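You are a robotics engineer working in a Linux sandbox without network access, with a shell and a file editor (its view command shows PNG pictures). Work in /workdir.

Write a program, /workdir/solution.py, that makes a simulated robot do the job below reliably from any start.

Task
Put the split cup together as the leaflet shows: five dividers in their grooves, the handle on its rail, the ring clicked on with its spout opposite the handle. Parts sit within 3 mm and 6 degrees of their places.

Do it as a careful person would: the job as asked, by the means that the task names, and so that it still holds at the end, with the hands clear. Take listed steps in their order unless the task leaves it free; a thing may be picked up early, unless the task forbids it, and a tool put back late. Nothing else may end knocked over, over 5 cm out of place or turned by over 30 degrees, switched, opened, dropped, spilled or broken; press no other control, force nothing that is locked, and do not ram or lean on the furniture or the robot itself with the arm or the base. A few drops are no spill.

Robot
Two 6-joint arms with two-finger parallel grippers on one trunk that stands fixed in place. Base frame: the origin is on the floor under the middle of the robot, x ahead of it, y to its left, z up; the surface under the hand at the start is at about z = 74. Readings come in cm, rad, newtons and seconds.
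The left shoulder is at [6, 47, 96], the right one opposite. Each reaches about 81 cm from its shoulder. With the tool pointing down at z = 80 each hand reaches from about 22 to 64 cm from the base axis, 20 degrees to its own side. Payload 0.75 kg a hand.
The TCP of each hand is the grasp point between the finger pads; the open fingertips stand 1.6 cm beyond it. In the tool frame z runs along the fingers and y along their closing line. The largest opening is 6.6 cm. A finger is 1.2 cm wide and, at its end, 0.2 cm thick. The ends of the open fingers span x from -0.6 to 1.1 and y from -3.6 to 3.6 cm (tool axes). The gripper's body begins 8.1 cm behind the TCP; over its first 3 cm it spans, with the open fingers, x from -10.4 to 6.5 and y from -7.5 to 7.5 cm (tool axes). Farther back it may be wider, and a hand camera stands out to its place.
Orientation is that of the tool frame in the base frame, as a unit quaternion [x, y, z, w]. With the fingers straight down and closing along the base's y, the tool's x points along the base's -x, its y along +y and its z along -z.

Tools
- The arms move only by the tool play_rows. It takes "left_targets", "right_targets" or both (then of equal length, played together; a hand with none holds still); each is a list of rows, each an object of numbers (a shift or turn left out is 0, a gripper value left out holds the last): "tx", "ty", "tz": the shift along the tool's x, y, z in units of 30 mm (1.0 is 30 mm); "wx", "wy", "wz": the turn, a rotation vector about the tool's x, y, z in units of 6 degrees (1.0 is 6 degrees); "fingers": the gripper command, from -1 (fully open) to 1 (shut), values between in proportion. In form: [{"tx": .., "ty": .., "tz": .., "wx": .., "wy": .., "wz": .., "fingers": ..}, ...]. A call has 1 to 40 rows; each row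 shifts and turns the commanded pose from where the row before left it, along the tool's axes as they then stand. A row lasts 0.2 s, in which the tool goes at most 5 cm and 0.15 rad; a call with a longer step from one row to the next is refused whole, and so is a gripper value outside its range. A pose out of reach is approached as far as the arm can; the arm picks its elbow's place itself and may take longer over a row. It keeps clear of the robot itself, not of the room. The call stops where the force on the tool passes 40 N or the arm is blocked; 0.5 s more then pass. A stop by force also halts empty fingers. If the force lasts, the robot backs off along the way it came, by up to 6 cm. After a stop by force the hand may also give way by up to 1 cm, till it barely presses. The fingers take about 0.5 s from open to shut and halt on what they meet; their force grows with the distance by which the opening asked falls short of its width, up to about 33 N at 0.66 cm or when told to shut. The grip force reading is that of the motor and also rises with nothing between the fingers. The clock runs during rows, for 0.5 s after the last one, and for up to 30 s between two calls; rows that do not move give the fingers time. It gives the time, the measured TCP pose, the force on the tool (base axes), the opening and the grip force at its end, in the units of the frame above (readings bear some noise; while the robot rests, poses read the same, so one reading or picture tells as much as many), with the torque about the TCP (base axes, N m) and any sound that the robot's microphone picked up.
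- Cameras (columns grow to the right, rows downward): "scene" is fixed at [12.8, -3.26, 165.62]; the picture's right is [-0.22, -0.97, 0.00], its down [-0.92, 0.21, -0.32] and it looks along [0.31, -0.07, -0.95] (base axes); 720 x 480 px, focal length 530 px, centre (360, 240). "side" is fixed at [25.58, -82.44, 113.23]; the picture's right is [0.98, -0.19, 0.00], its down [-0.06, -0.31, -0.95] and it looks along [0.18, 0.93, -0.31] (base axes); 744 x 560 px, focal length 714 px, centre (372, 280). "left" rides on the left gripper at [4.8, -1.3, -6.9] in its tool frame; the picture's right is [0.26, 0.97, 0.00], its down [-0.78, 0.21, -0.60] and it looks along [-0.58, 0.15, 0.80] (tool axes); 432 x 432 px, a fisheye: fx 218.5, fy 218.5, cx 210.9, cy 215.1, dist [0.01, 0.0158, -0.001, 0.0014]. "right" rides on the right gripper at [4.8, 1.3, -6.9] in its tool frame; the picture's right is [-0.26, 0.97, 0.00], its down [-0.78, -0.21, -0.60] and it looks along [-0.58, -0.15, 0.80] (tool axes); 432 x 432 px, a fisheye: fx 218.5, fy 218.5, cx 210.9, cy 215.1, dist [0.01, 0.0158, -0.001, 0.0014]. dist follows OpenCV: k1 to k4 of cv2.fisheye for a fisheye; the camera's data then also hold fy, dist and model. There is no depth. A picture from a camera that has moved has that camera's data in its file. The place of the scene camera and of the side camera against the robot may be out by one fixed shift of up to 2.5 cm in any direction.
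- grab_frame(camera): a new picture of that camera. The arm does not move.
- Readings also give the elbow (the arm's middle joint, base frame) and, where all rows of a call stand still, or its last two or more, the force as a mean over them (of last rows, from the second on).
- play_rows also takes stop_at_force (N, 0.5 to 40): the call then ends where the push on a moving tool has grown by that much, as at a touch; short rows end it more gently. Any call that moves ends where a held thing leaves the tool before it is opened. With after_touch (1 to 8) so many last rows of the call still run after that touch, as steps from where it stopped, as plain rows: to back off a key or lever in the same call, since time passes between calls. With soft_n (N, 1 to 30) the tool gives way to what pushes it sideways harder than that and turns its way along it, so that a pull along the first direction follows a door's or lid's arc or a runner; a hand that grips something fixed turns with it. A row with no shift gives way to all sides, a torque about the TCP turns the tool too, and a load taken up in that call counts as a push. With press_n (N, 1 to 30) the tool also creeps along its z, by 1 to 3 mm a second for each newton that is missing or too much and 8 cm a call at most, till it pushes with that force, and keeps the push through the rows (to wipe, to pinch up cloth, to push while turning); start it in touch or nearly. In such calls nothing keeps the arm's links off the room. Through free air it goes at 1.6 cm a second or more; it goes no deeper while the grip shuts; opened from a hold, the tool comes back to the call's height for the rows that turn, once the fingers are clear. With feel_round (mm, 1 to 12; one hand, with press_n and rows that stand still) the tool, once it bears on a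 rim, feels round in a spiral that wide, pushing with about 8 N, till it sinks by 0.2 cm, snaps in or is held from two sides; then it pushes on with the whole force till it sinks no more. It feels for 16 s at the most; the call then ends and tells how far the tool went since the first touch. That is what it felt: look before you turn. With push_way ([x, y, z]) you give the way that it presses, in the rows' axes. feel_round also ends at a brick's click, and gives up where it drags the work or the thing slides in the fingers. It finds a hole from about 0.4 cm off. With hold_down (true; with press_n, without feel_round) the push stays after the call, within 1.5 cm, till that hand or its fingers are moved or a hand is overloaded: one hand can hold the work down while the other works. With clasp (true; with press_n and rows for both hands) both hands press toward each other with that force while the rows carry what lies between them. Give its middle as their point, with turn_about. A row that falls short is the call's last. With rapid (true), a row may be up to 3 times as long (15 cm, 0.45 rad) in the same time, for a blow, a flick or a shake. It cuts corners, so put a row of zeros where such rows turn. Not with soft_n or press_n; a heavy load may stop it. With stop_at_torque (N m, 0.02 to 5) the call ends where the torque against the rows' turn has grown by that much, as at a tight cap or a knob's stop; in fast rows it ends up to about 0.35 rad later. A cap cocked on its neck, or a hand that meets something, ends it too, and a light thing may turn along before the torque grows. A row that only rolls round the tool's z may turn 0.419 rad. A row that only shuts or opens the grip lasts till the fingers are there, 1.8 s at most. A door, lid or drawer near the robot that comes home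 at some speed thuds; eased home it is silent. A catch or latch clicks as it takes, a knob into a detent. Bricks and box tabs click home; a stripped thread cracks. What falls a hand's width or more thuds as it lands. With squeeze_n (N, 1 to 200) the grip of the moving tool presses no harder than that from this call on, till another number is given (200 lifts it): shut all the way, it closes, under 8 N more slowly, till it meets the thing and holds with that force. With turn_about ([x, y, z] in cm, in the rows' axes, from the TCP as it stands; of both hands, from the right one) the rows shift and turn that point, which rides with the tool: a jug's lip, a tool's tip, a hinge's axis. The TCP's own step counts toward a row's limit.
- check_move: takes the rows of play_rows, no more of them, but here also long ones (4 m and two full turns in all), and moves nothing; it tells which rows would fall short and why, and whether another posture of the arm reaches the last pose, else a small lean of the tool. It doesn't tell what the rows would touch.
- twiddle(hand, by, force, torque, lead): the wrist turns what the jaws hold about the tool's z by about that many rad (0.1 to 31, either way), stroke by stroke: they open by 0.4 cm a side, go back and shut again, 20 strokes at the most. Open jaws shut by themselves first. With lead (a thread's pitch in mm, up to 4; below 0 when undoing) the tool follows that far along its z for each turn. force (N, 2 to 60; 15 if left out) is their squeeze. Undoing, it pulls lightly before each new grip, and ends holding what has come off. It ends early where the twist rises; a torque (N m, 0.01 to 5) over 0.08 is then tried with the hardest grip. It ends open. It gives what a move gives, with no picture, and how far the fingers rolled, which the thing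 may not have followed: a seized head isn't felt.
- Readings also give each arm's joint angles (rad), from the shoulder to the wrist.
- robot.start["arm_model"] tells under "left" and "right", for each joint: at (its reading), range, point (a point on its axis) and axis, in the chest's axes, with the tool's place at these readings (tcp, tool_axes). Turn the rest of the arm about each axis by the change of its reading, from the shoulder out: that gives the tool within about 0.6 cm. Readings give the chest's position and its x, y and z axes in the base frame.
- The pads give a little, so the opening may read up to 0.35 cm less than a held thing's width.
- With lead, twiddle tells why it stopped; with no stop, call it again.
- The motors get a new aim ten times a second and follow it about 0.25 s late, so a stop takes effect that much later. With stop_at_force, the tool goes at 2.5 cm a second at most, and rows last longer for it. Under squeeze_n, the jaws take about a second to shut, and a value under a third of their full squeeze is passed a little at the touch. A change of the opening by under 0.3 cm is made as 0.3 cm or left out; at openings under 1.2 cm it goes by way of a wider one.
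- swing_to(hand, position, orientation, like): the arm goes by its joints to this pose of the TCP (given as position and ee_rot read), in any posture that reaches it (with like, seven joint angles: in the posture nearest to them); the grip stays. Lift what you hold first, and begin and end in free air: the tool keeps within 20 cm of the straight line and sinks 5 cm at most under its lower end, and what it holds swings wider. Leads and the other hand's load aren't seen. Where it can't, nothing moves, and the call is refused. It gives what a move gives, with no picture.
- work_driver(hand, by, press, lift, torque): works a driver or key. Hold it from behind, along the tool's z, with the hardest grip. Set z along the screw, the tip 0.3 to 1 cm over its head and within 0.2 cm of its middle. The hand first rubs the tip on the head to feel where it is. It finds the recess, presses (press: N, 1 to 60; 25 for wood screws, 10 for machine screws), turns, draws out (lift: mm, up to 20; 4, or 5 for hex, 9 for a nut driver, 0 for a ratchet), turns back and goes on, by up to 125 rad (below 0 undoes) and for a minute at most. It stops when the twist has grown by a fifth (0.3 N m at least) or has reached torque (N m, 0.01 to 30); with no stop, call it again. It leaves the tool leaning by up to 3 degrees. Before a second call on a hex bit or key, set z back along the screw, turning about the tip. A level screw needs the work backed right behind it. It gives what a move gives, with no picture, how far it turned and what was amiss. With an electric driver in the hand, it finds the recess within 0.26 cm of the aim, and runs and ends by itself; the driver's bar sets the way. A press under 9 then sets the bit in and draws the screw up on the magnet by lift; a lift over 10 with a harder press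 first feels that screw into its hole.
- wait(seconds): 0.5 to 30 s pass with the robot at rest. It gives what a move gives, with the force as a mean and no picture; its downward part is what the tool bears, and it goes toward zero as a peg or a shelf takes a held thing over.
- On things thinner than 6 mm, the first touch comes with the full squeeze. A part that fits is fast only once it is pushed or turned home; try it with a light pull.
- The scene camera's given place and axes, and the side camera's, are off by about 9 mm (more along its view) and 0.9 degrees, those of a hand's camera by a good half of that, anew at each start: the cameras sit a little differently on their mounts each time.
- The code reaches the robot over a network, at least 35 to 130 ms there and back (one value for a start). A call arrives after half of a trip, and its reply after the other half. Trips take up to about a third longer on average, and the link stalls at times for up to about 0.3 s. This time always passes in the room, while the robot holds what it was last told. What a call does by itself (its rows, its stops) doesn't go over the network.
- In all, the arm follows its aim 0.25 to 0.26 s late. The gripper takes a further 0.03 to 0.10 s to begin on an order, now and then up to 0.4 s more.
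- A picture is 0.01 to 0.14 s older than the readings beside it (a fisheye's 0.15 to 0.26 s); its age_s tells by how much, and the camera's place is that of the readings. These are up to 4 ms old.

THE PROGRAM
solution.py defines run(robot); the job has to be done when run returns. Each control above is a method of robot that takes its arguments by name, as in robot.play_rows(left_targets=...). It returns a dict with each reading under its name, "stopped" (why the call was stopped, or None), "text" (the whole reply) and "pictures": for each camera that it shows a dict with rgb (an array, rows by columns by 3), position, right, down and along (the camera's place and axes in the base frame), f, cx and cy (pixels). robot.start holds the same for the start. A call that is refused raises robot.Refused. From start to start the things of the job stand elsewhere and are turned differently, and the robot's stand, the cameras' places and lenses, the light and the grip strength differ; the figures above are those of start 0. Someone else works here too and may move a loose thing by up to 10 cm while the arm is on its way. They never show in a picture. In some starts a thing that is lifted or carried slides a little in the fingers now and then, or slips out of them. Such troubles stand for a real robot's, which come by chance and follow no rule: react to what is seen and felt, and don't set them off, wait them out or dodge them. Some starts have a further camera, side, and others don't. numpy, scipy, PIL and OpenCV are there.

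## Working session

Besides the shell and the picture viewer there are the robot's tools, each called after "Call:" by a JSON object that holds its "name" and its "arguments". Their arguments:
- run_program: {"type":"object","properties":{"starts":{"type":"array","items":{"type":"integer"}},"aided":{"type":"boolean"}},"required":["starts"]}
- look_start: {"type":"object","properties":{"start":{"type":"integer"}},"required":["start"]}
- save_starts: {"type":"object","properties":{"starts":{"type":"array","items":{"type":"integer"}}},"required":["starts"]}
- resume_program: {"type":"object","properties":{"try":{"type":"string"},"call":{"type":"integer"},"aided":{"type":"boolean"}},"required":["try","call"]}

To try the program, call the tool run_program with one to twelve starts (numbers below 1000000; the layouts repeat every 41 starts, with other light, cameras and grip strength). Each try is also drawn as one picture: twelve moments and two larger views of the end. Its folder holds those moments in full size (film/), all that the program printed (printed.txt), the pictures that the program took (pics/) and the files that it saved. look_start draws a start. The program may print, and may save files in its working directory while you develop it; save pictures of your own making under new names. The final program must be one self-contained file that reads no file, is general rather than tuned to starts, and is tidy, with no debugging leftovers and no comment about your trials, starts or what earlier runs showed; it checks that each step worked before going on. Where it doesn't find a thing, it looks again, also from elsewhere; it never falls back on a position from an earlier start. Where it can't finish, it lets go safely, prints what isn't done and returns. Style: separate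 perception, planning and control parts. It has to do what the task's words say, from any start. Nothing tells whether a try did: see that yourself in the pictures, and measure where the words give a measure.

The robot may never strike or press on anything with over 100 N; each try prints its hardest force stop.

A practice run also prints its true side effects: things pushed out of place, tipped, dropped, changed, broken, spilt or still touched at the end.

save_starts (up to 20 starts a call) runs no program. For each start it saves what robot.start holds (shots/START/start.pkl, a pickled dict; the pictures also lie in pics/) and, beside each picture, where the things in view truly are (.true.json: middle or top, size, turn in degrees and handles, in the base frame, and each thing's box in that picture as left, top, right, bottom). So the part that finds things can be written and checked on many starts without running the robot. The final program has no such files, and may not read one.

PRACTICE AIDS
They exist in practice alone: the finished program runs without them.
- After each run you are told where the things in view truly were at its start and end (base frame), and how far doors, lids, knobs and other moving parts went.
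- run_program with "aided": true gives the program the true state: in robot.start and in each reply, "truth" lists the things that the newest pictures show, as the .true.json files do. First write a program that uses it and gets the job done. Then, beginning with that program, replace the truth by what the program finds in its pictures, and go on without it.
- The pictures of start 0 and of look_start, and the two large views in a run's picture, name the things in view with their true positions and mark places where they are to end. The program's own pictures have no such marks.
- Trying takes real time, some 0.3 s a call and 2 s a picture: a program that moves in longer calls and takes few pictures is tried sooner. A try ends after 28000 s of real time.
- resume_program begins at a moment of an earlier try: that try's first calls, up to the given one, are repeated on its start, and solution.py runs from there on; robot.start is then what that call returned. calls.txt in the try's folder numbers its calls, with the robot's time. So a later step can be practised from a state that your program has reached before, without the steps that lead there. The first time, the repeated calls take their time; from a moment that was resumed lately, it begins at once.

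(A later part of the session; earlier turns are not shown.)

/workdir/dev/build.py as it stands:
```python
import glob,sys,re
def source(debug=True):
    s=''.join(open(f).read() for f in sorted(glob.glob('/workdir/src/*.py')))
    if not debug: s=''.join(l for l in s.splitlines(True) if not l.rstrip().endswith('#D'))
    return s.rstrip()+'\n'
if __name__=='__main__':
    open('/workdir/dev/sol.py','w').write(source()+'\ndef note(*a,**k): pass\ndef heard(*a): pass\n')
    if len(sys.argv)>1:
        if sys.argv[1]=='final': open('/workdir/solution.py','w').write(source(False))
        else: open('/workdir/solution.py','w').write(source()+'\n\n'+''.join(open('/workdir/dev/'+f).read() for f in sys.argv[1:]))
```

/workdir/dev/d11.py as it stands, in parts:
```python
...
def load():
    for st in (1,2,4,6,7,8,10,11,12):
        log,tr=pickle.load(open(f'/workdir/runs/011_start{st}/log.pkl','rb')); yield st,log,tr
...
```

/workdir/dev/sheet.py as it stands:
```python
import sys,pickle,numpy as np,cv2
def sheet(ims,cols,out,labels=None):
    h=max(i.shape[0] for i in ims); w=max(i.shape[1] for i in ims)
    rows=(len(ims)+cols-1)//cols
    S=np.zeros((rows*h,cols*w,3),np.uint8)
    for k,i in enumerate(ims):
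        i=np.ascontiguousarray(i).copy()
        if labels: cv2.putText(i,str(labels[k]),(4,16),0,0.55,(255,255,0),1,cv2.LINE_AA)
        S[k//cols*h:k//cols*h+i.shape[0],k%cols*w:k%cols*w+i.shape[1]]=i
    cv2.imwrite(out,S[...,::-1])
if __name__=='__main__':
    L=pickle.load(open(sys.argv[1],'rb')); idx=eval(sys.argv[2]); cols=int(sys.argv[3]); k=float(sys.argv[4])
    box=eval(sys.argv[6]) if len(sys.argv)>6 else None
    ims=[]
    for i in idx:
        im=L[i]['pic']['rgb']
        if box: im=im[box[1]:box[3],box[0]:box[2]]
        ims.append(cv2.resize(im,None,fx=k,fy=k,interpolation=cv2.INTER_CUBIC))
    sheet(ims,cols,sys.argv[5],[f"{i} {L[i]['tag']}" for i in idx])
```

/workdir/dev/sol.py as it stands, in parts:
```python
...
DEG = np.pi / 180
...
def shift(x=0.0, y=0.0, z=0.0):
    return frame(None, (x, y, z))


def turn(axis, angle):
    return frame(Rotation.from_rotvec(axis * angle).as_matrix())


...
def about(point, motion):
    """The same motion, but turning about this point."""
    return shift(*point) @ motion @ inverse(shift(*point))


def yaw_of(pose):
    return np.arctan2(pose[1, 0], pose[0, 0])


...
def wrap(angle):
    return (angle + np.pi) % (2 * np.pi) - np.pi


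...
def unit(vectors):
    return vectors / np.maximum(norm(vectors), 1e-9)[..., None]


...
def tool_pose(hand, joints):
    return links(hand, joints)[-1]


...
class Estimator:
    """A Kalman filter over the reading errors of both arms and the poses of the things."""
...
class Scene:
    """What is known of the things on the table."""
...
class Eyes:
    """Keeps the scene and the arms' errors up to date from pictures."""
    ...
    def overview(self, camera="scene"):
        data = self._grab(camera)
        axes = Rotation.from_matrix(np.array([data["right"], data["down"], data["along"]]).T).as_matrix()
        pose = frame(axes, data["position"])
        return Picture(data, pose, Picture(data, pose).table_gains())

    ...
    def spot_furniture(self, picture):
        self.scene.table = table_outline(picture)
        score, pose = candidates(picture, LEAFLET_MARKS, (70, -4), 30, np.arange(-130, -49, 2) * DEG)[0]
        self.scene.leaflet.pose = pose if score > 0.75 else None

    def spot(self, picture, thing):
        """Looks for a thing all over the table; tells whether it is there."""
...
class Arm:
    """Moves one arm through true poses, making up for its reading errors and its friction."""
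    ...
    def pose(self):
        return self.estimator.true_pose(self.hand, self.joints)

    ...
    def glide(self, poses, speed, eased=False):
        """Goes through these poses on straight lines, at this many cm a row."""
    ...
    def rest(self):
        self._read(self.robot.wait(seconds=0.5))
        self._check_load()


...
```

```bash
cd /workdir/runs; sed -n '/^c7[0-9]/,/^c99/p' 018_start7/log.txt | head -36; cd ../dev; python3 - <<'E'
import cv2
from sheet import sheet
L=[('4',32),('6',66),('10',68),('0',94),('8',95),('7',26),('7',27),('7',28)]
sheet([cv2.resize(cv2.imread(f'/workdir/runs/018_start{s}/v{i:03d}.jpg')[:,:,::-1],None,fx=.46,fy=.46,interpolation=cv2.INTER_AREA) for s,i in L],4,'/workdir/view/a.png',[str(l) for l in L])
E
```

```text
c72 rack 0.69 (44.00 19.00 74.00 yaw -105.0 lean 0.0)
c72 locate yellow divider [sup 0.93 n 101] #19
c72 approach yellow divider 6 0.44
c77 locate yellow divider [sup 0.86 n 95] #20
c77 approach yellow divider 2.60 0.25
c79 shut yellow divider 0.13 0.01 <-0.11 -0.04 0.02 | -0.2 -0.1 0.1>
c84    TRUTH split cup (29.3, -8.0, 78.2, -48.0, 0, 74.0, 82.5)
c84    TRUTH blue divider (28.8, -7.5, 78.4, -48.0, 0, 74.5, 82.4)
c84    TRUTH yellow divider (29.4, -1.4, 90.4, -59.0, 8, 85.9, 95.0)
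c84    TRUTH yellow divider (20.7, -4.4, 77.1, -1.0, 90, 74.0, 80.3)
c84    TRUTH red divider (23.7, 6.6, 78.5, -75.0, 4, 74.6, 82.5)
c84    TRUTH red divider (39.2, 0.5, 74.1, 13.0, 90, 74.0, 74.2)
c84    TRUTH divider rack (28.5, 5.4, 75.1, -75.0, 0, 74.0, 76.2)
c84 grip yellow divider [sup 0.75 n 70] (2.86 0.03 7.08 yaw -180.0 lean 158.7) #21
c84 locate cup [sup 0.95 n 205] #22
c87    TRUTH yellow divider (30.6, -6.7, 88.5, -48.0, 8, 84.0, 93.0)
c87 grip yellow divider [sup 0.76 n 70] (2.86 0.03 7.04 yaw -179.8 lean 158.6) #23
c87 locate cup [sup 0.94 n 209] #24
c92    TRUTH yellow divider (30.3, -6.6, 87.7, -48.0, 9, 83.2, 92.3)
c92 grip yellow divider [sup 0.83 n 77] (2.85 0.02 7.02 yaw -179.9 lean 158.8) #25
c92 locate cup [sup 0.91 n 201] #26
c92 hover [0.13, 0.02] -0.15
c95    TRUTH split cup (29.6, -8.4, 78.2, -49.0, 0, 74.0, 82.5)
c95    TRUTH blue divider (29.1, -7.9, 78.4, -49.0, 0, 74.5, 82.4)
c95    TRUTH yellow divider (30.5, -7.0, 85.5, -49.0, 2, 81.4, 89.6)
c95    TRUTH yellow divider (20.8, -4.4, 77.0, 0.0, 90, 74.0, 80.0)
c95 grip yellow divider [sup 0.79 n 66] (3.21 0.04 6.84 yaw -179.7 lean 155.4) #27
c95 locate cup [sup 0.82 n 192] #28
c95 entered 1.75 <0.01 -0.08 1.68 | -0.2 1.5 -0.1> [0.01, 0.09]
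c99    TRUTH split cup (29.4, -7.9, 78.2, -49.0, 0, 74.0, 82.5)
```

View /workdir/view/a.png

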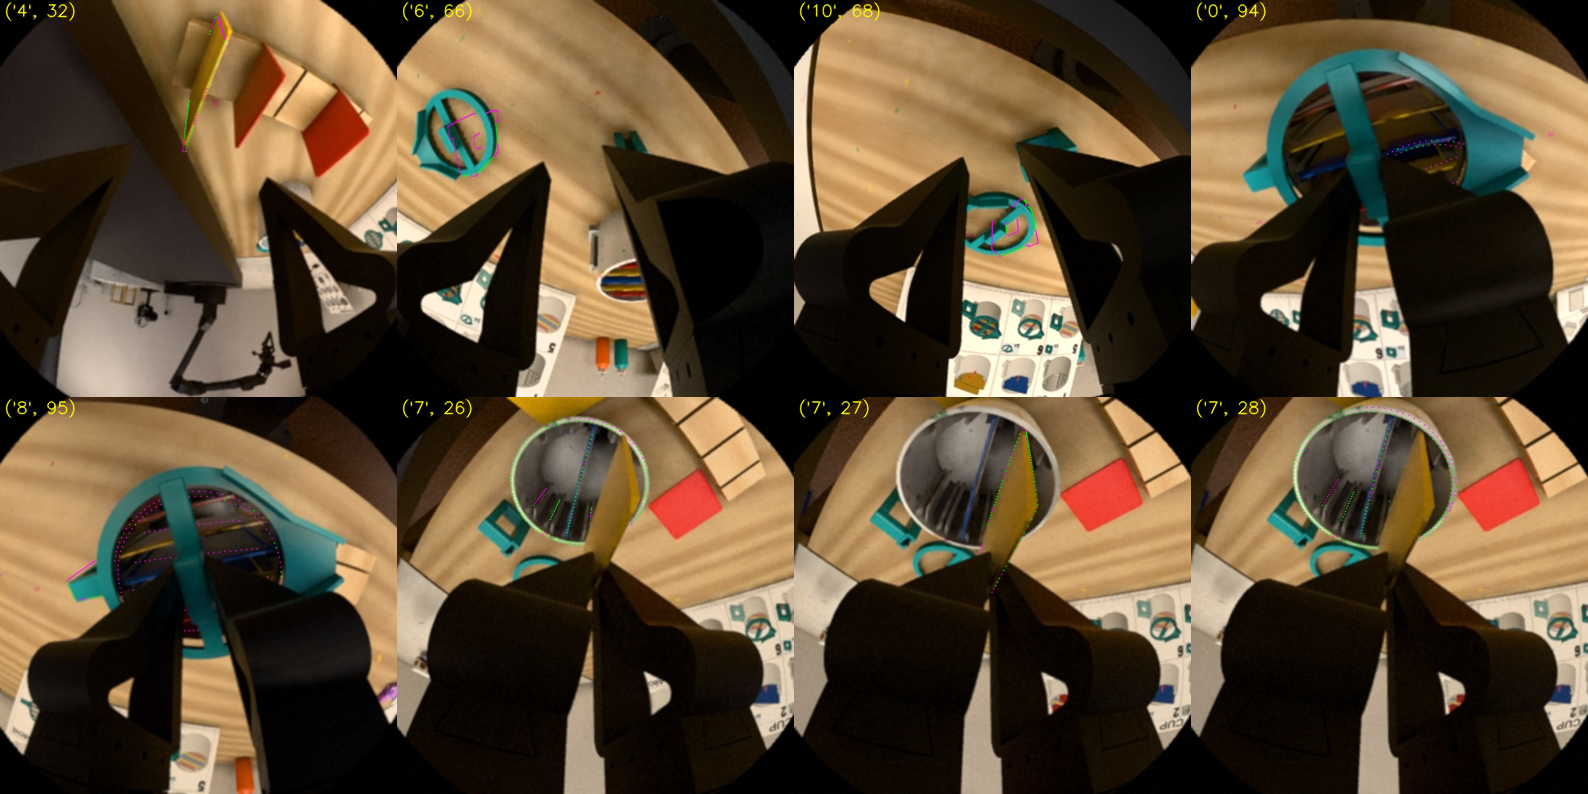

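View /workdir/runs/018_start7/film.png

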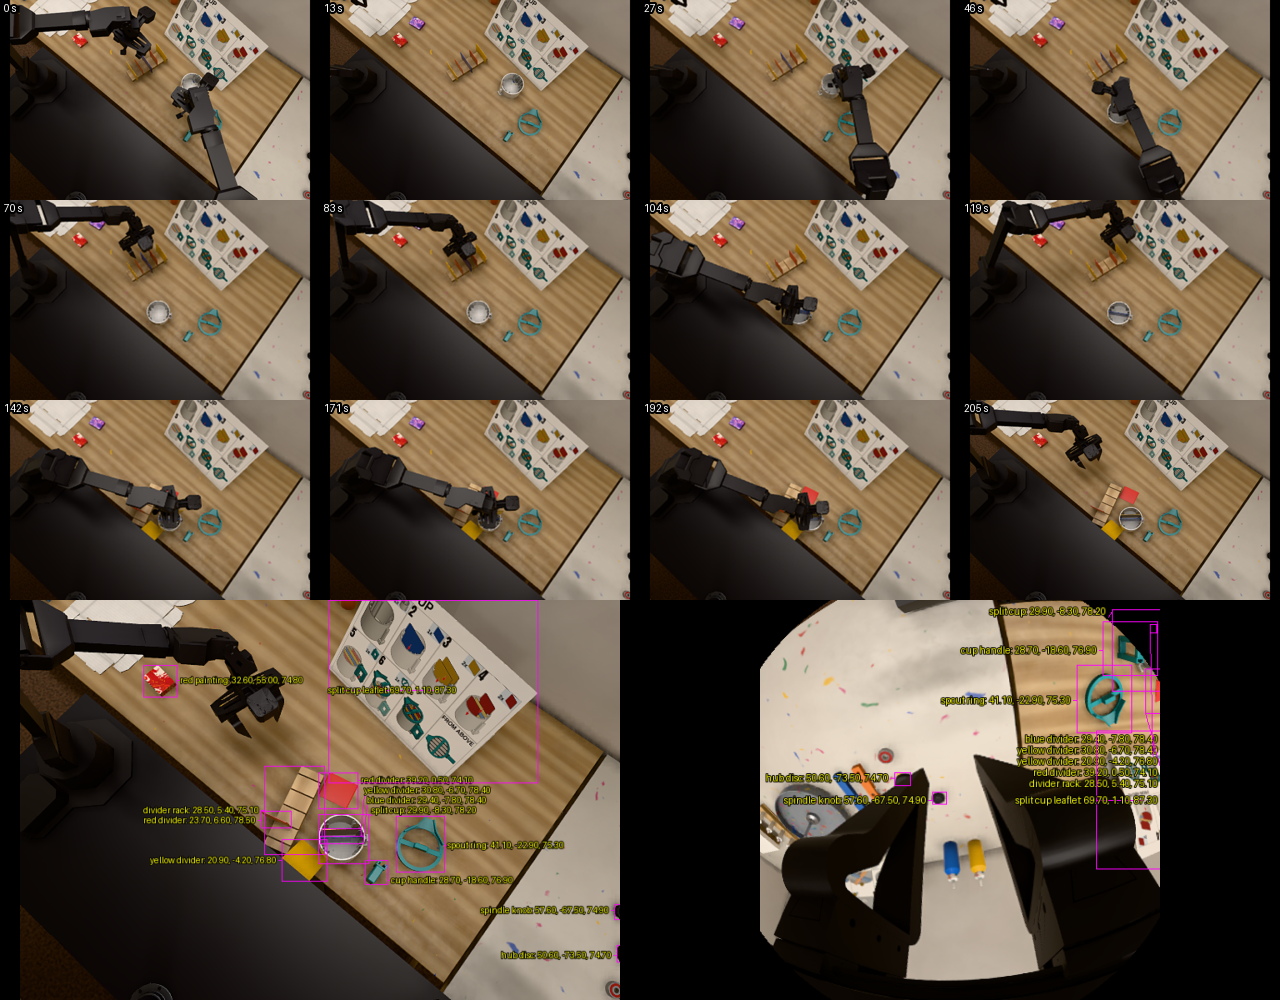

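```bash
cd /workdir/dev; grep -h "spot\|rack" ../runs/018_start6/log.txt ../runs/018_start10/log.txt | grep -v TRUTH| grep "^c1[0-9] \|^c[0-9] "; cat > h_probe.py <<'E'
def run(robot):
    hand='left'
    est=Estimator([]); arm=Arm(robot,hand,est)
    def truth(tag):
        arm.rest(); r=robot.grab_frame(camera='side' if 'side' in robot.start['pictures'] else 'left')
        print(tag,[(t['name'][:3],t['centre'],t['tilt'],t['foot_top_z'][0]) for t in r['truth'] if 'rack' in t['name'] or 'yellow d' in t['name'] and t['centre'][0]>47])
    truth('start')
    p0=arm.pose; foot=p0[:3,3]-7*Z; inward=unit(np.array([43.9-52.1,18.6-16.2,0])); axis=np.cross(Z,inward)
    def at(h,a): return shift(z=h)@about(foot,turn(axis,a*DEG))@p0
    for a in ANG:
        arm.glide([at(0.2,a),at(2.5,a)],.5); truth(a)
ANG=[-2.5]
def note(*a,**k): pass
def heard(*a): pass
E
python3 build.py h_probe.py
```

```text
c9 rack 0.73 (38.50 11.00 74.00 yaw -72.0 lean 0.0)
c9 spot cup [sup 1.00 n 208]
c9 spot ring [sup 0.99 n 641]
c9 spot handle [sup 0.97 n 86]
c9 rack 0.74 (40.00 8.75 74.00 yaw -112.0 lean 0.0)
c9 spot cup [sup 0.98 n 256]
c9 spot ring [sup 0.98 n 623]
c9 spot handle [sup 0.63 n 124]
```

Call:
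{"name": "resume_program", "arguments": {"try": "018_start7", "call": 79, "aided": true}}

```text
start 7: the program ran to its end; ended at 134 s after 5 calls; force stops 0; side effects: split medium1 is still touched; picture: runs/019_start7/film.png
truly, at the start (base frame, cm): split cup middle [47.7, -5.2, 78.2], turned 154.0 degrees; blue divider middle [43.8, 18.6, 78.5], turned -106.0 degrees; yellow divider middle [52.1, 16.2, 78.5], turned -106.0 degrees; yellow divider middle [36.0, 20.9, 78.5], turned -106.0 degrees; red divider middle [39.8, 19.8, 78.5], turned -106.0 degrees; red divider middle [47.9, 17.4, 78.5], turned -106.0 degrees; cup handle middle [28.7, -18.6, 76.9], turned -177.0 degrees; spout ring middle [41.1, -22.9, 75.3], turned -161.0 degrees; divider rack middle [43.9, 18.6, 75.1], turned -106.0 degrees; split cup leaflet middle [69.7, 1.1, 87.3], turned -99.0 degrees
truly, at the end (base frame, cm): split cup middle [28.4, -2.8, 78.2], turned -60.0 degrees; blue divider middle [28.2, -2.3, 78.4], turned -60.0 degrees; yellow divider middle [51.9, 16.7, 79.9], turned -106.0 degrees; yellow divider middle [35.5, 22.6, 78.8], turned -106.0 degrees; red divider middle [39.5, 21.3, 78.9], turned -106.0 degrees; red divider middle [47.5, 18.7, 78.9], turned -106.0 degrees; cup handle middle [28.7, -18.6, 76.9], turned -177.0 degrees; spout ring middle [41.1, -22.9, 75.3], turned -161.0 degrees; divider rack middle [43.5, 19.2, 75.5], turned -106.0 degrees; split cup leaflet middle [69.7, 1.1, 87.3], turned -99.0 degrees; orange squeeze bottle middle [83.1, 32.0, 81.9], turned -90.0 degrees; hub disc middle [50.6, -73.5, 74.7], turned -90.0 degrees; purple painting middle [45.6, 55.0, 74.8], turned -82.0 degrees; spindle knob middle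 [57.6, -67.5, 74.9], turned -90.0 degrees; red painting middle [32.6, 55.0, 74.8], turned -96.0 degrees
start [('yel', [52.0, 16.2, 78.5], 4, 74.6), ('div', [43.7, 18.7, 75.1], 0, 74.0)]
-2.5 [('yel', [51.9, 16.7, 79.9], 7, 75.9), ('div', [43.5, 19.2, 75.5], 8, 74.0)]
```

```bash
cd /workdir/dev; sed -i 's/^ANG=.*/ANG=[5.5]/; s/at(0.2,a),at(2.5,a)/at(0.2,a),at(4,a)/' h_probe.py; python3 build.py h_probe.py; grep -h "TRUTH.*divider" ../runs/018_*/log.txt | awk '{print $(NF-2),$(NF-1)}' | grep "74.6" | sort | uniq -c; python3 - <<'E'
import json,glob,collections
c=collections.Counter()
for f in glob.glob('/workdir/shots/*/pics/000_scene.true.json'):
    d=json.load(open(f)); d=d if isinstance(d,list) else d.get('things',d)
    for t in d:
        if 'divider' in t['name'] and 'rack' not in t['name']: c[t.get('tilt')]+=1
print(c)
E
```

```text
      6 0, 74.6,
      6 1, 74.6,
     34 2, 74.6,
     19 3, 74.6,
      2 4, 74.6,
Counter({2: 200})
```

Call:
{"name": "resume_program", "arguments": {"try": "018_start7", "call": 79, "aided": true}}

```text
start 7: the program ran to its end; ended at 135 s after 5 calls; force stops 0; side effects: split medium1 is still touched; picture: runs/020_start7/film.png
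truly, at the start (base frame, cm): split cup middle [47.7, -5.2, 78.2], turned 154.0 degrees; blue divider middle [43.8, 18.6, 78.5], turned -106.0 degrees; yellow divider middle [52.1, 16.2, 78.5], turned -106.0 degrees; yellow divider middle [36.0, 20.9, 78.5], turned -106.0 degrees; red divider middle [39.8, 19.8, 78.5], turned -106.0 degrees; red divider middle [47.9, 17.4, 78.5], turned -106.0 degrees; cup handle middle [28.7, -18.6, 76.9], turned -177.0 degrees; spout ring middle [41.1, -22.9, 75.3], turned -161.0 degrees; divider rack middle [43.9, 18.6, 75.1], turned -106.0 degrees; split cup leaflet middle [69.7, 1.1, 87.3], turned -99.0 degrees
truly, at the end (base frame, cm): split cup middle [28.4, -2.8, 78.2], turned -60.0 degrees; blue divider middle [28.2, -2.3, 78.4], turned -60.0 degrees; yellow divider middle [51.3, 16.6, 81.4], turned -107.0 degrees; yellow divider middle [35.3, 21.3, 78.5], turned -107.0 degrees; red divider middle [39.3, 20.1, 78.5], turned -107.0 degrees; red divider middle [47.0, 17.8, 78.5], turned -107.0 degrees; cup handle middle [28.7, -18.6, 76.9], turned -177.0 degrees; spout ring middle [41.1, -22.9, 75.3], turned -161.0 degrees; divider rack middle [43.2, 18.9, 75.1], turned -107.0 degrees; split cup leaflet middle [69.7, 1.1, 87.3], turned -99.0 degrees; orange squeeze bottle middle [83.1, 32.0, 81.9], turned -90.0 degrees; hub disc middle [50.6, -73.5, 74.7], turned -90.0 degrees; purple painting middle [45.6, 55.0, 74.8], turned -82.0 degrees; spindle knob middle [57.6, -67.5, 74.9], turned -90.0 degrees; red painting middle [32.6, 55.0, 74.8], turned -96.0 degrees
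start [('yel', [52.0, 16.2, 78.5], 4, 74.6), ('div', [43.7, 18.7, 75.1], 0, 74.0)]
5.5 [('yel', [51.3, 16.6, 81.4], 1, 77.5), ('div', [43.2, 18.9, 75.1], 0, 74.0)]
```

```bash
cd /workdir/dev; cat > grips.py <<'E'
import glob,re,sys,numpy as np
for f in sorted(glob.glob('/workdir/runs/'+sys.argv[1]+'/log.txt')):
    seq=[];out=[]
    for l in open(f):
        if ' shut ' in l: seq.append([l.split()[0]+l.split()[2][:3]])
        m=re.search(r'grip .*sup (\S+) n (\d+)\] \((\S+) (\S+) (\S+) yaw (\S+) lean (\S+)\)',l)
        if m and seq and float(m[1])>.55: seq[-1].append([float(m[i]) for i in (3,4,5,7)])
    for s in seq:
        if len(s)>2:
            a=np.array(s[1:]); d=np.abs(np.diff(a,axis=0)).max(0)
            ref={'blu':158,'yel':158,'red':158}.get(s[0][-3:],180); off=min(abs(a[0,3]-ref+k) for k in ((0,8,16) if ref==158 else (0,10,15,30,40,45)))
            if d[:3].max()>.25 or d[3]>2 or off>2: out.append((s[0],a[0].tolist(),d.round(2).tolist()))
    print(f.split('/')[-2],len(seq),out)
E
python3 grips.py '018*'; cat > t9.py <<'E'
import pickle,sys,glob
from sol import *
import sol
class R:
    def __init__(s,d): s.d=d
    def grab_frame(s,camera): return s.d
for f in sorted(glob.glob('/workdir/runs/'+sys.argv[1]+'/rec.pkl')):
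    st,REC,C=pickle.load(open(f,'rb'))
    r=[r for n,r in REC if n=='grab_frame' and 'scene' in r['pictures']][0]
    sc=Scene(); est=Estimator([sc.cup]+sc.parts); e=Eyes(R(r),sc,est); p=e.overview(); e.spot_furniture(p)
    out=[]
    for t,n in ((sc.rack,'rack'),(sc.cup,'split cup'),(sc.ring,'ring'),(sc.handle,'handle')):
        ok=e.spot(p,t); tr=[x for x in r['truth'] if n in x['name'] and 'leaf' not in x['name']]
        out.append((n,ok,ok and tr and (t.pose[:2,3]-tr[0]['centre'][:2]).round(1).tolist(),ok and tr and round(wrap(yaw_of(t.pose)-tr[0]['yaw']*DEG)/DEG)))
    print(f.split('/')[-2],out)
E
python3 t9.py '018_start[16]*'
```

```text
018_start0 8 [('c131yel', [2.68, 0.03, 8.16, 160.1], [0.08, 0.02, 0.46, 0.8]), ('c198red', [3.18, 0.0, 7.42, 158.9], [0.75, 0.17, 0.25, 4.7])]
018_start10 6 [('c83yel', [2.79, 0.01, 7.4, 160.3], [0.08, 0.01, 0.17, 0.6])]
018_start11 7 [('c49blu', [2.81, 0.02, 7.28, 158.5], [0.05, 0.03, 0.27, 0.8]), ('c79yel', [2.95, -0.0, 7.2, 158.7], [0.07, 0.03, 0.28, 0.9]), ('c110yel', [3.6, 0.01, 6.81, 151.0], [0.08, 0.03, 0.37, 1.7]), ('c149red', [2.74, 0.02, 7.23, 160.0], [0.33, 0.11, 0.14, 1.7]), ('c191red', [2.65, 0.01, 7.42, 159.8], [0.4, 0.11, 0.11, 2.8]), ('c227han', [2.89, -0.02, 4.69, 149.9], [0.55, 0.02, 1.19, 13.2])]
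018_start12 8 []
018_start2 7 []
018_start3 3 [('c23cup', [0.42, -5.0, 8.37, 179.7], [0.26, 0.15, 0.24, 2.8])]
018_start4 3 [('c23cup', [0.4, 5.0, 8.21, 179.9], [0.15, 0.06, 0.36, 1.7])]
018_start5 9 [('c122yel', [3.06, 0.06, 7.36, 157.6], [0.04, 0.02, 0.33, 0.6]), ('c227han', [-2.06, -0.07, 5.09, 152.8], [0.03, 0.08, 0.08, 0.7])]
018_start6 6 [('c149red', [2.45, 0.04, 7.36, 159.3], [0.09, 0.02, 0.36, 1.4])]
018_start7 3 [('c79yel', [2.86, 0.03, 7.08, 158.7], [0.36, 0.02, 0.18, 3.4])]
018_start8 8 [('c165red', [2.54, 0.05, 7.23, 159.5], [0.22, 0.03, 0.39, 2.0]), ('c198red', [2.58, 0.01, 7.52, 160.4], [0.21, 0.06, 0.37, 2.7])]
018_start9 5 [('c89yel', [2.97, 0.02, 7.36, 158.7], [0.27, 0.02, 0.43, 2.2])]
018_start10 [('rack', True, [], []), ('split cup', True, [2.7, -1.4], -1), ('ring', True, [2.5, -1.1], -1), ('handle', True, [2.3, -2.0], 2)]
018_start11 [('rack', True, [], []), ('split cup', True, [1.1, -0.7], 0), ('ring', True, [-0.1, -0.8], 0), ('handle', True, [0.6, 0.1], 0)]
018_start12 [('rack', True, [], []), ('split cup', True, [0.4, 0.8], -1), ('ring', True, [-0.5, 1.7], 0), ('handle', True, [-0.3, 0.6], 3)]
018_start6 [('rack', True, [], []), ('split cup', True, [-0.7, -2.1], 2), ('ring', True, [-1.3, -1.0], 0), ('handle', True, [-0.5, -1.3], 1)]
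```

```bash
cd /workdir/runs; sed -n '/^c21[5-9]/,$p' 018_start11/log.txt | grep -v "TRUTH.*divider"; echo; tail -5 018_start9/log.txt; cd ../dev; python3 - <<'E'
import pickle
M=pickle.load(open('/workdir/runs/018_start9/moves.pkl','rb')); 
for m in M[-2:]: print(m[0],m[1],m[2].round(2),m[5].round(2))
M=pickle.load(open('/workdir/runs/018_start11/moves.pkl','rb')); 
for m in M[-2:]: print(m[0],m[1],m[2].round(2),m[5].round(2))
E
```

```text
c217 locate handle [sup 0.91 n 158] #68
c221 locate handle [sup 0.95 n 170] #69
c221 approach handle 8.50 0.66
c225 locate handle [sup 0.88 n 164] #70
c225 approach handle 2.60 0.18
c227 shut handle 4.90 0.02 <0.12 -0.17 0.05 | 0.5 0.1 -0.1>
c230    TRUTH cup handle (40.5, -10.2, 78.9, 20.0, 0, 75.9, 81.8)
c230 grip handle [sup 0.88 n 165] (2.89 -0.02 4.69 yaw -90.7 lean 149.9) #71
c233    TRUTH cup handle (35.0, 13.6, 77.2, -30.0, 11, 74.1, 80.3)
c233 grip handle [sup 0.81 n 139] (2.34 -0.00 5.88 yaw -88.6 lean 163.1) #72
c234 set down 0.50 74.14
c238    TRUTH cup handle (34.6, 11.6, 76.9, -28.0, 0, 74.0, 79.8)
c238 locate handle [sup 0.97 n 167] #73
c238 TROUBLE there is no clear way

c167 TROUBLE there is no clear way
c169    TRUTH red divider (31.3, 6.3, 88.8, -74.0, 1, 84.8, 92.7)
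c169    TRUTH red divider (39.4, 8.2, 78.5, -74.0, 3, 74.6, 82.5)
c169    TRUTH divider rack (35.5, 7.1, 75.1, -74.0, 0, 74.0, 76.2)
c171    TRUTH red divider (31.3, 6.3, 88.8, -74.0, 1, 84.9, 92.8)
166 left [ 0.97  0.39  1.83  0.2   0.57 -0.48] [ 0.96  0.39  1.84  0.2   0.57 -0.48]
167 left [ 0.97  0.26  1.74  0.15  0.79 -0.41] [ 0.96  0.25  1.75  0.16  0.78 -0.42]
235 right [ 1.12  1.31  0.23 -0.02  1.35  0.09] [ 1.12  1.23  0.38 -0.02  1.26  0.09]
236 right [ 1.12  1.25  0.23 -0.02  1.41  0.09] [ 1.12  1.18  0.33 -0.02  1.36  0.09]
```

```bash
cd /workdir/dev; python3 - <<'E'
import pickle,numpy as np
from sol import *
M=pickle.load(open('/workdir/runs/018_start11/moves.pkl','rb')); 
for m in M[-7:]: print(m[0],m[1],m[2].round(2),m[5].round(2),tool_pose(m[1],m[2])[:3,3].round(1),tool_pose(m[1],m[5])[:3,3].round(1))
# tracking error statistics of all moves
import glob
E=[]
for f in glob.glob('/workdir/runs/018*/moves.pkl'):
    for m in pickle.load(open(f,'rb')): E.append(np.r_[m[5]-m[2],(tool_pose(m[1],m[5])-tool_pose(m[1],m[2]))[:3,3]])
E=np.array(E); np.set_printoptions(precision=3,suppress=True); print(np.percentile(E,[1,5,50,95,99],axis=0))
E
python3 - <<'E'
import json,glob,numpy as np
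for s in range(40):
    d=json.load(open(f'/workdir/shots/{s}/pics/000_scene.true.json')); d=d if isinstance(d,list) else d['things']
    if s==0: print(d[0])
E
```

```text
226 right [ 0.63  0.69  1.55  0.67  0.89 -1.64] [ 0.63  0.69  1.55  0.67  0.9  -1.64] [ 40.5 -10.   79.3] [40.3 -9.9 79.4]
227 right [ 0.63  0.69  1.55  0.67  0.89 -1.64] [ 0.63  0.69  1.55  0.67  0.89 -1.64] [ 40.5 -10.   79.3] [40.3 -9.9 79.3]
228 right [ 0.63  0.66  1.54  0.65  0.92 -1.61] [ 0.63  0.65  1.55  0.65  0.92 -1.61] [ 40.5 -10.   81.1] [ 40.3 -10.   81.3]
231 right [ 1.13  1.04  0.79 -0.07  0.83  0.17] [ 1.14  1.05  0.77 -0.07  0.86  0.17] [35.5 13.3 80.7] [35.2 13.3 80.3]
234 right [ 1.12  1.31  0.23 -0.02  1.35  0.09] [ 1.12  1.23  0.38 -0.02  1.26  0.09] [34.9 11.8 79.5] [35.1 11.9 80. ]
235 right [ 1.12  1.31  0.23 -0.02  1.35  0.09] [ 1.12  1.23  0.38 -0.02  1.26  0.09] [34.9 11.8 79.5] [35.1 11.8 80. ]
236 right [ 1.12  1.25  0.23 -0.02  1.41  0.09] [ 1.12  1.18  0.33 -0.02  1.36  0.09] [34.7 11.6 83.5] [35.  11.5 84.1]
[[-0.035 -0.017 -0.031 -0.036 -0.017 -0.045 -0.389 -0.587 -1.445]
 [-0.01  -0.009 -0.014 -0.018 -0.01  -0.025 -0.243 -0.258 -0.973]
 [ 0.     0.    -0.     0.     0.002 -0.    -0.012 -0.015  0.019]
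 [ 0.005  0.02   0.015  0.027  0.013  0.012  0.298  0.24   0.375]
 [ 0.007  0.032  0.027  0.041  0.02   0.02   0.581  0.567  0.632]]
{'name': 'split cup', 'centre': [35.2, -11.7, 78.2], 'size': [11.5, 10.2, 8.5], 'yaw': -19.0, 'tilt': 0, 'foot_top_z': [74.0, 82.5], 'box': [344, 239, 409, 314]}
```

```bash
cd /workdir/dev; cat > moved.py <<'E'
import glob,pickle,sys,numpy as np
for f in sorted(glob.glob('/workdir/runs/'+sys.argv[1]+'/rec.pkl')):
    st,REC,C=pickle.load(open(f,'rb')); M=pickle.load(open(f.replace('rec','moves'),'rb'))
    held={m[0]:m[7] for m in M if m[7]}
    last={t['name']:(0,t['centre'],t['yaw']) for t in st.get('truth',[])}; out=[]
    for i,(n,r) in enumerate(REC):
        for t in r.get('truth') or []:
            k=t['name']
            if k not in('split cup','cup handle','spout ring','divider rack'): continue
            if k in last and np.hypot(*np.subtract(t['centre'],last[k][1])[:2])>1.6 and not any(last[k][0]-1<=c<=i+1 and h==k.split()[1] for c,h in held.items()):
                out.append((k,last[k],(i+1,t['centre'],t['yaw'])))
            last[k]=(i+1,t['centre'],t['yaw'])
    if out: print(f.split('/')[-2],out)
E
python3 moved.py '018*'; grep -h "examine" ../runs/018_*/log.txt | awk '{print $4}' | sort | uniq -c
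```

```text
018_start10 [('split cup', (9, [30.9, -9.9, 78.2], -133.0), (10, [27.3, -13.7, 78.2], -133.0))]
018_start7 [('split cup', (81, [28.4, -2.8, 78.2], -60.0), (82, [29.3, -8.0, 78.2], -48.0)), ('divider rack', (81, [43.9, 18.8, 83.3], -106.0), (82, [28.5, 5.4, 75.1], -75.0))]
     23 0
      1 180
      2 50
```

```bash
cd /workdir/runs; for s in 0 5 8 12; do echo == $s; sed -n '/shut ring/,$p' 018_start$s/log.txt | grep "locate\|hover\|entered\|pressed" | tr '\n' ';' | sed 's/locate cup//g'; echo; done; cd ../dev;  python3 - <<'E'
import cv2,glob
from sheet import sheet
L=[('0',88),('0',90),('0',92),('8',93)]
L+=[(s,int(sorted(glob.glob(f'/workdir/runs/018_start{s}/v*.jpg'))[-1][-7:-4])) for s in ('5','12')]
sheet([cv2.resize(cv2.imread(f'/workdir/runs/018_start{s}/v{i:03d}.jpg')[40:600,100:760,::-1],None,fx=.78,fy=.78,interpolation=cv2.INTER_AREA) for s,i in L],3,'/workdir/view/a.png',[str(l) for l in L])
E
```

```text
== 0
c272  [sup 0.86 n 165] #88;c275  [sup 0.73 n 125] #90;c281  [sup 0.58 n 95] #92;c281 hover [0.11, 0.08] -0.02;c284  [sup 0.35 n 12] #94;
== 5
c289  [sup 0.94 n 173] #91;c292  [sup 0.79 n 143] #93;c296  [sup 0.70 n 125] #95;c296 hover [0.05, 0.06] 0.02;c299  [sup 0.87 n 90] #97;c299 entered 0.55 <0.00 -0.01 0.54 | 0.2 -0.0 -0.3> [0.03, 0.04];c300 pressed 26 [-2.6, -4.7, 29.6] snap;c304  [sup 0.51 n 262] #98;
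== 8
c285  [sup 0.71 n 165] #89;c288  [sup 0.57 n 118] #91;c294  [sup 0.64 n 116] #93;c294 hover [0.09, 0.16] -0.21;c297  [sup 0.16 n 28] #95;
== 12
c256  [sup 0.90 n 181] #81;c259  [sup 0.65 n 132] #83;c262  [sup 0.60 n 104] #85;c262 hover [0.18, 0.07] -0.31;c268  [sup 0.57 n 116] #87;c268 hover [0.13, 0.17] 0.11;c271  [sup 0.92 n 97] #89;c271 entered 0.41 <0.04 0.02 0.44 | -0.5 0.3 -0.2> [0.06, 0.04];c272 pressed 26 [-1.4, -3.7, 28.2] snap;c276  [sup 0.27 n 151] #90;
```

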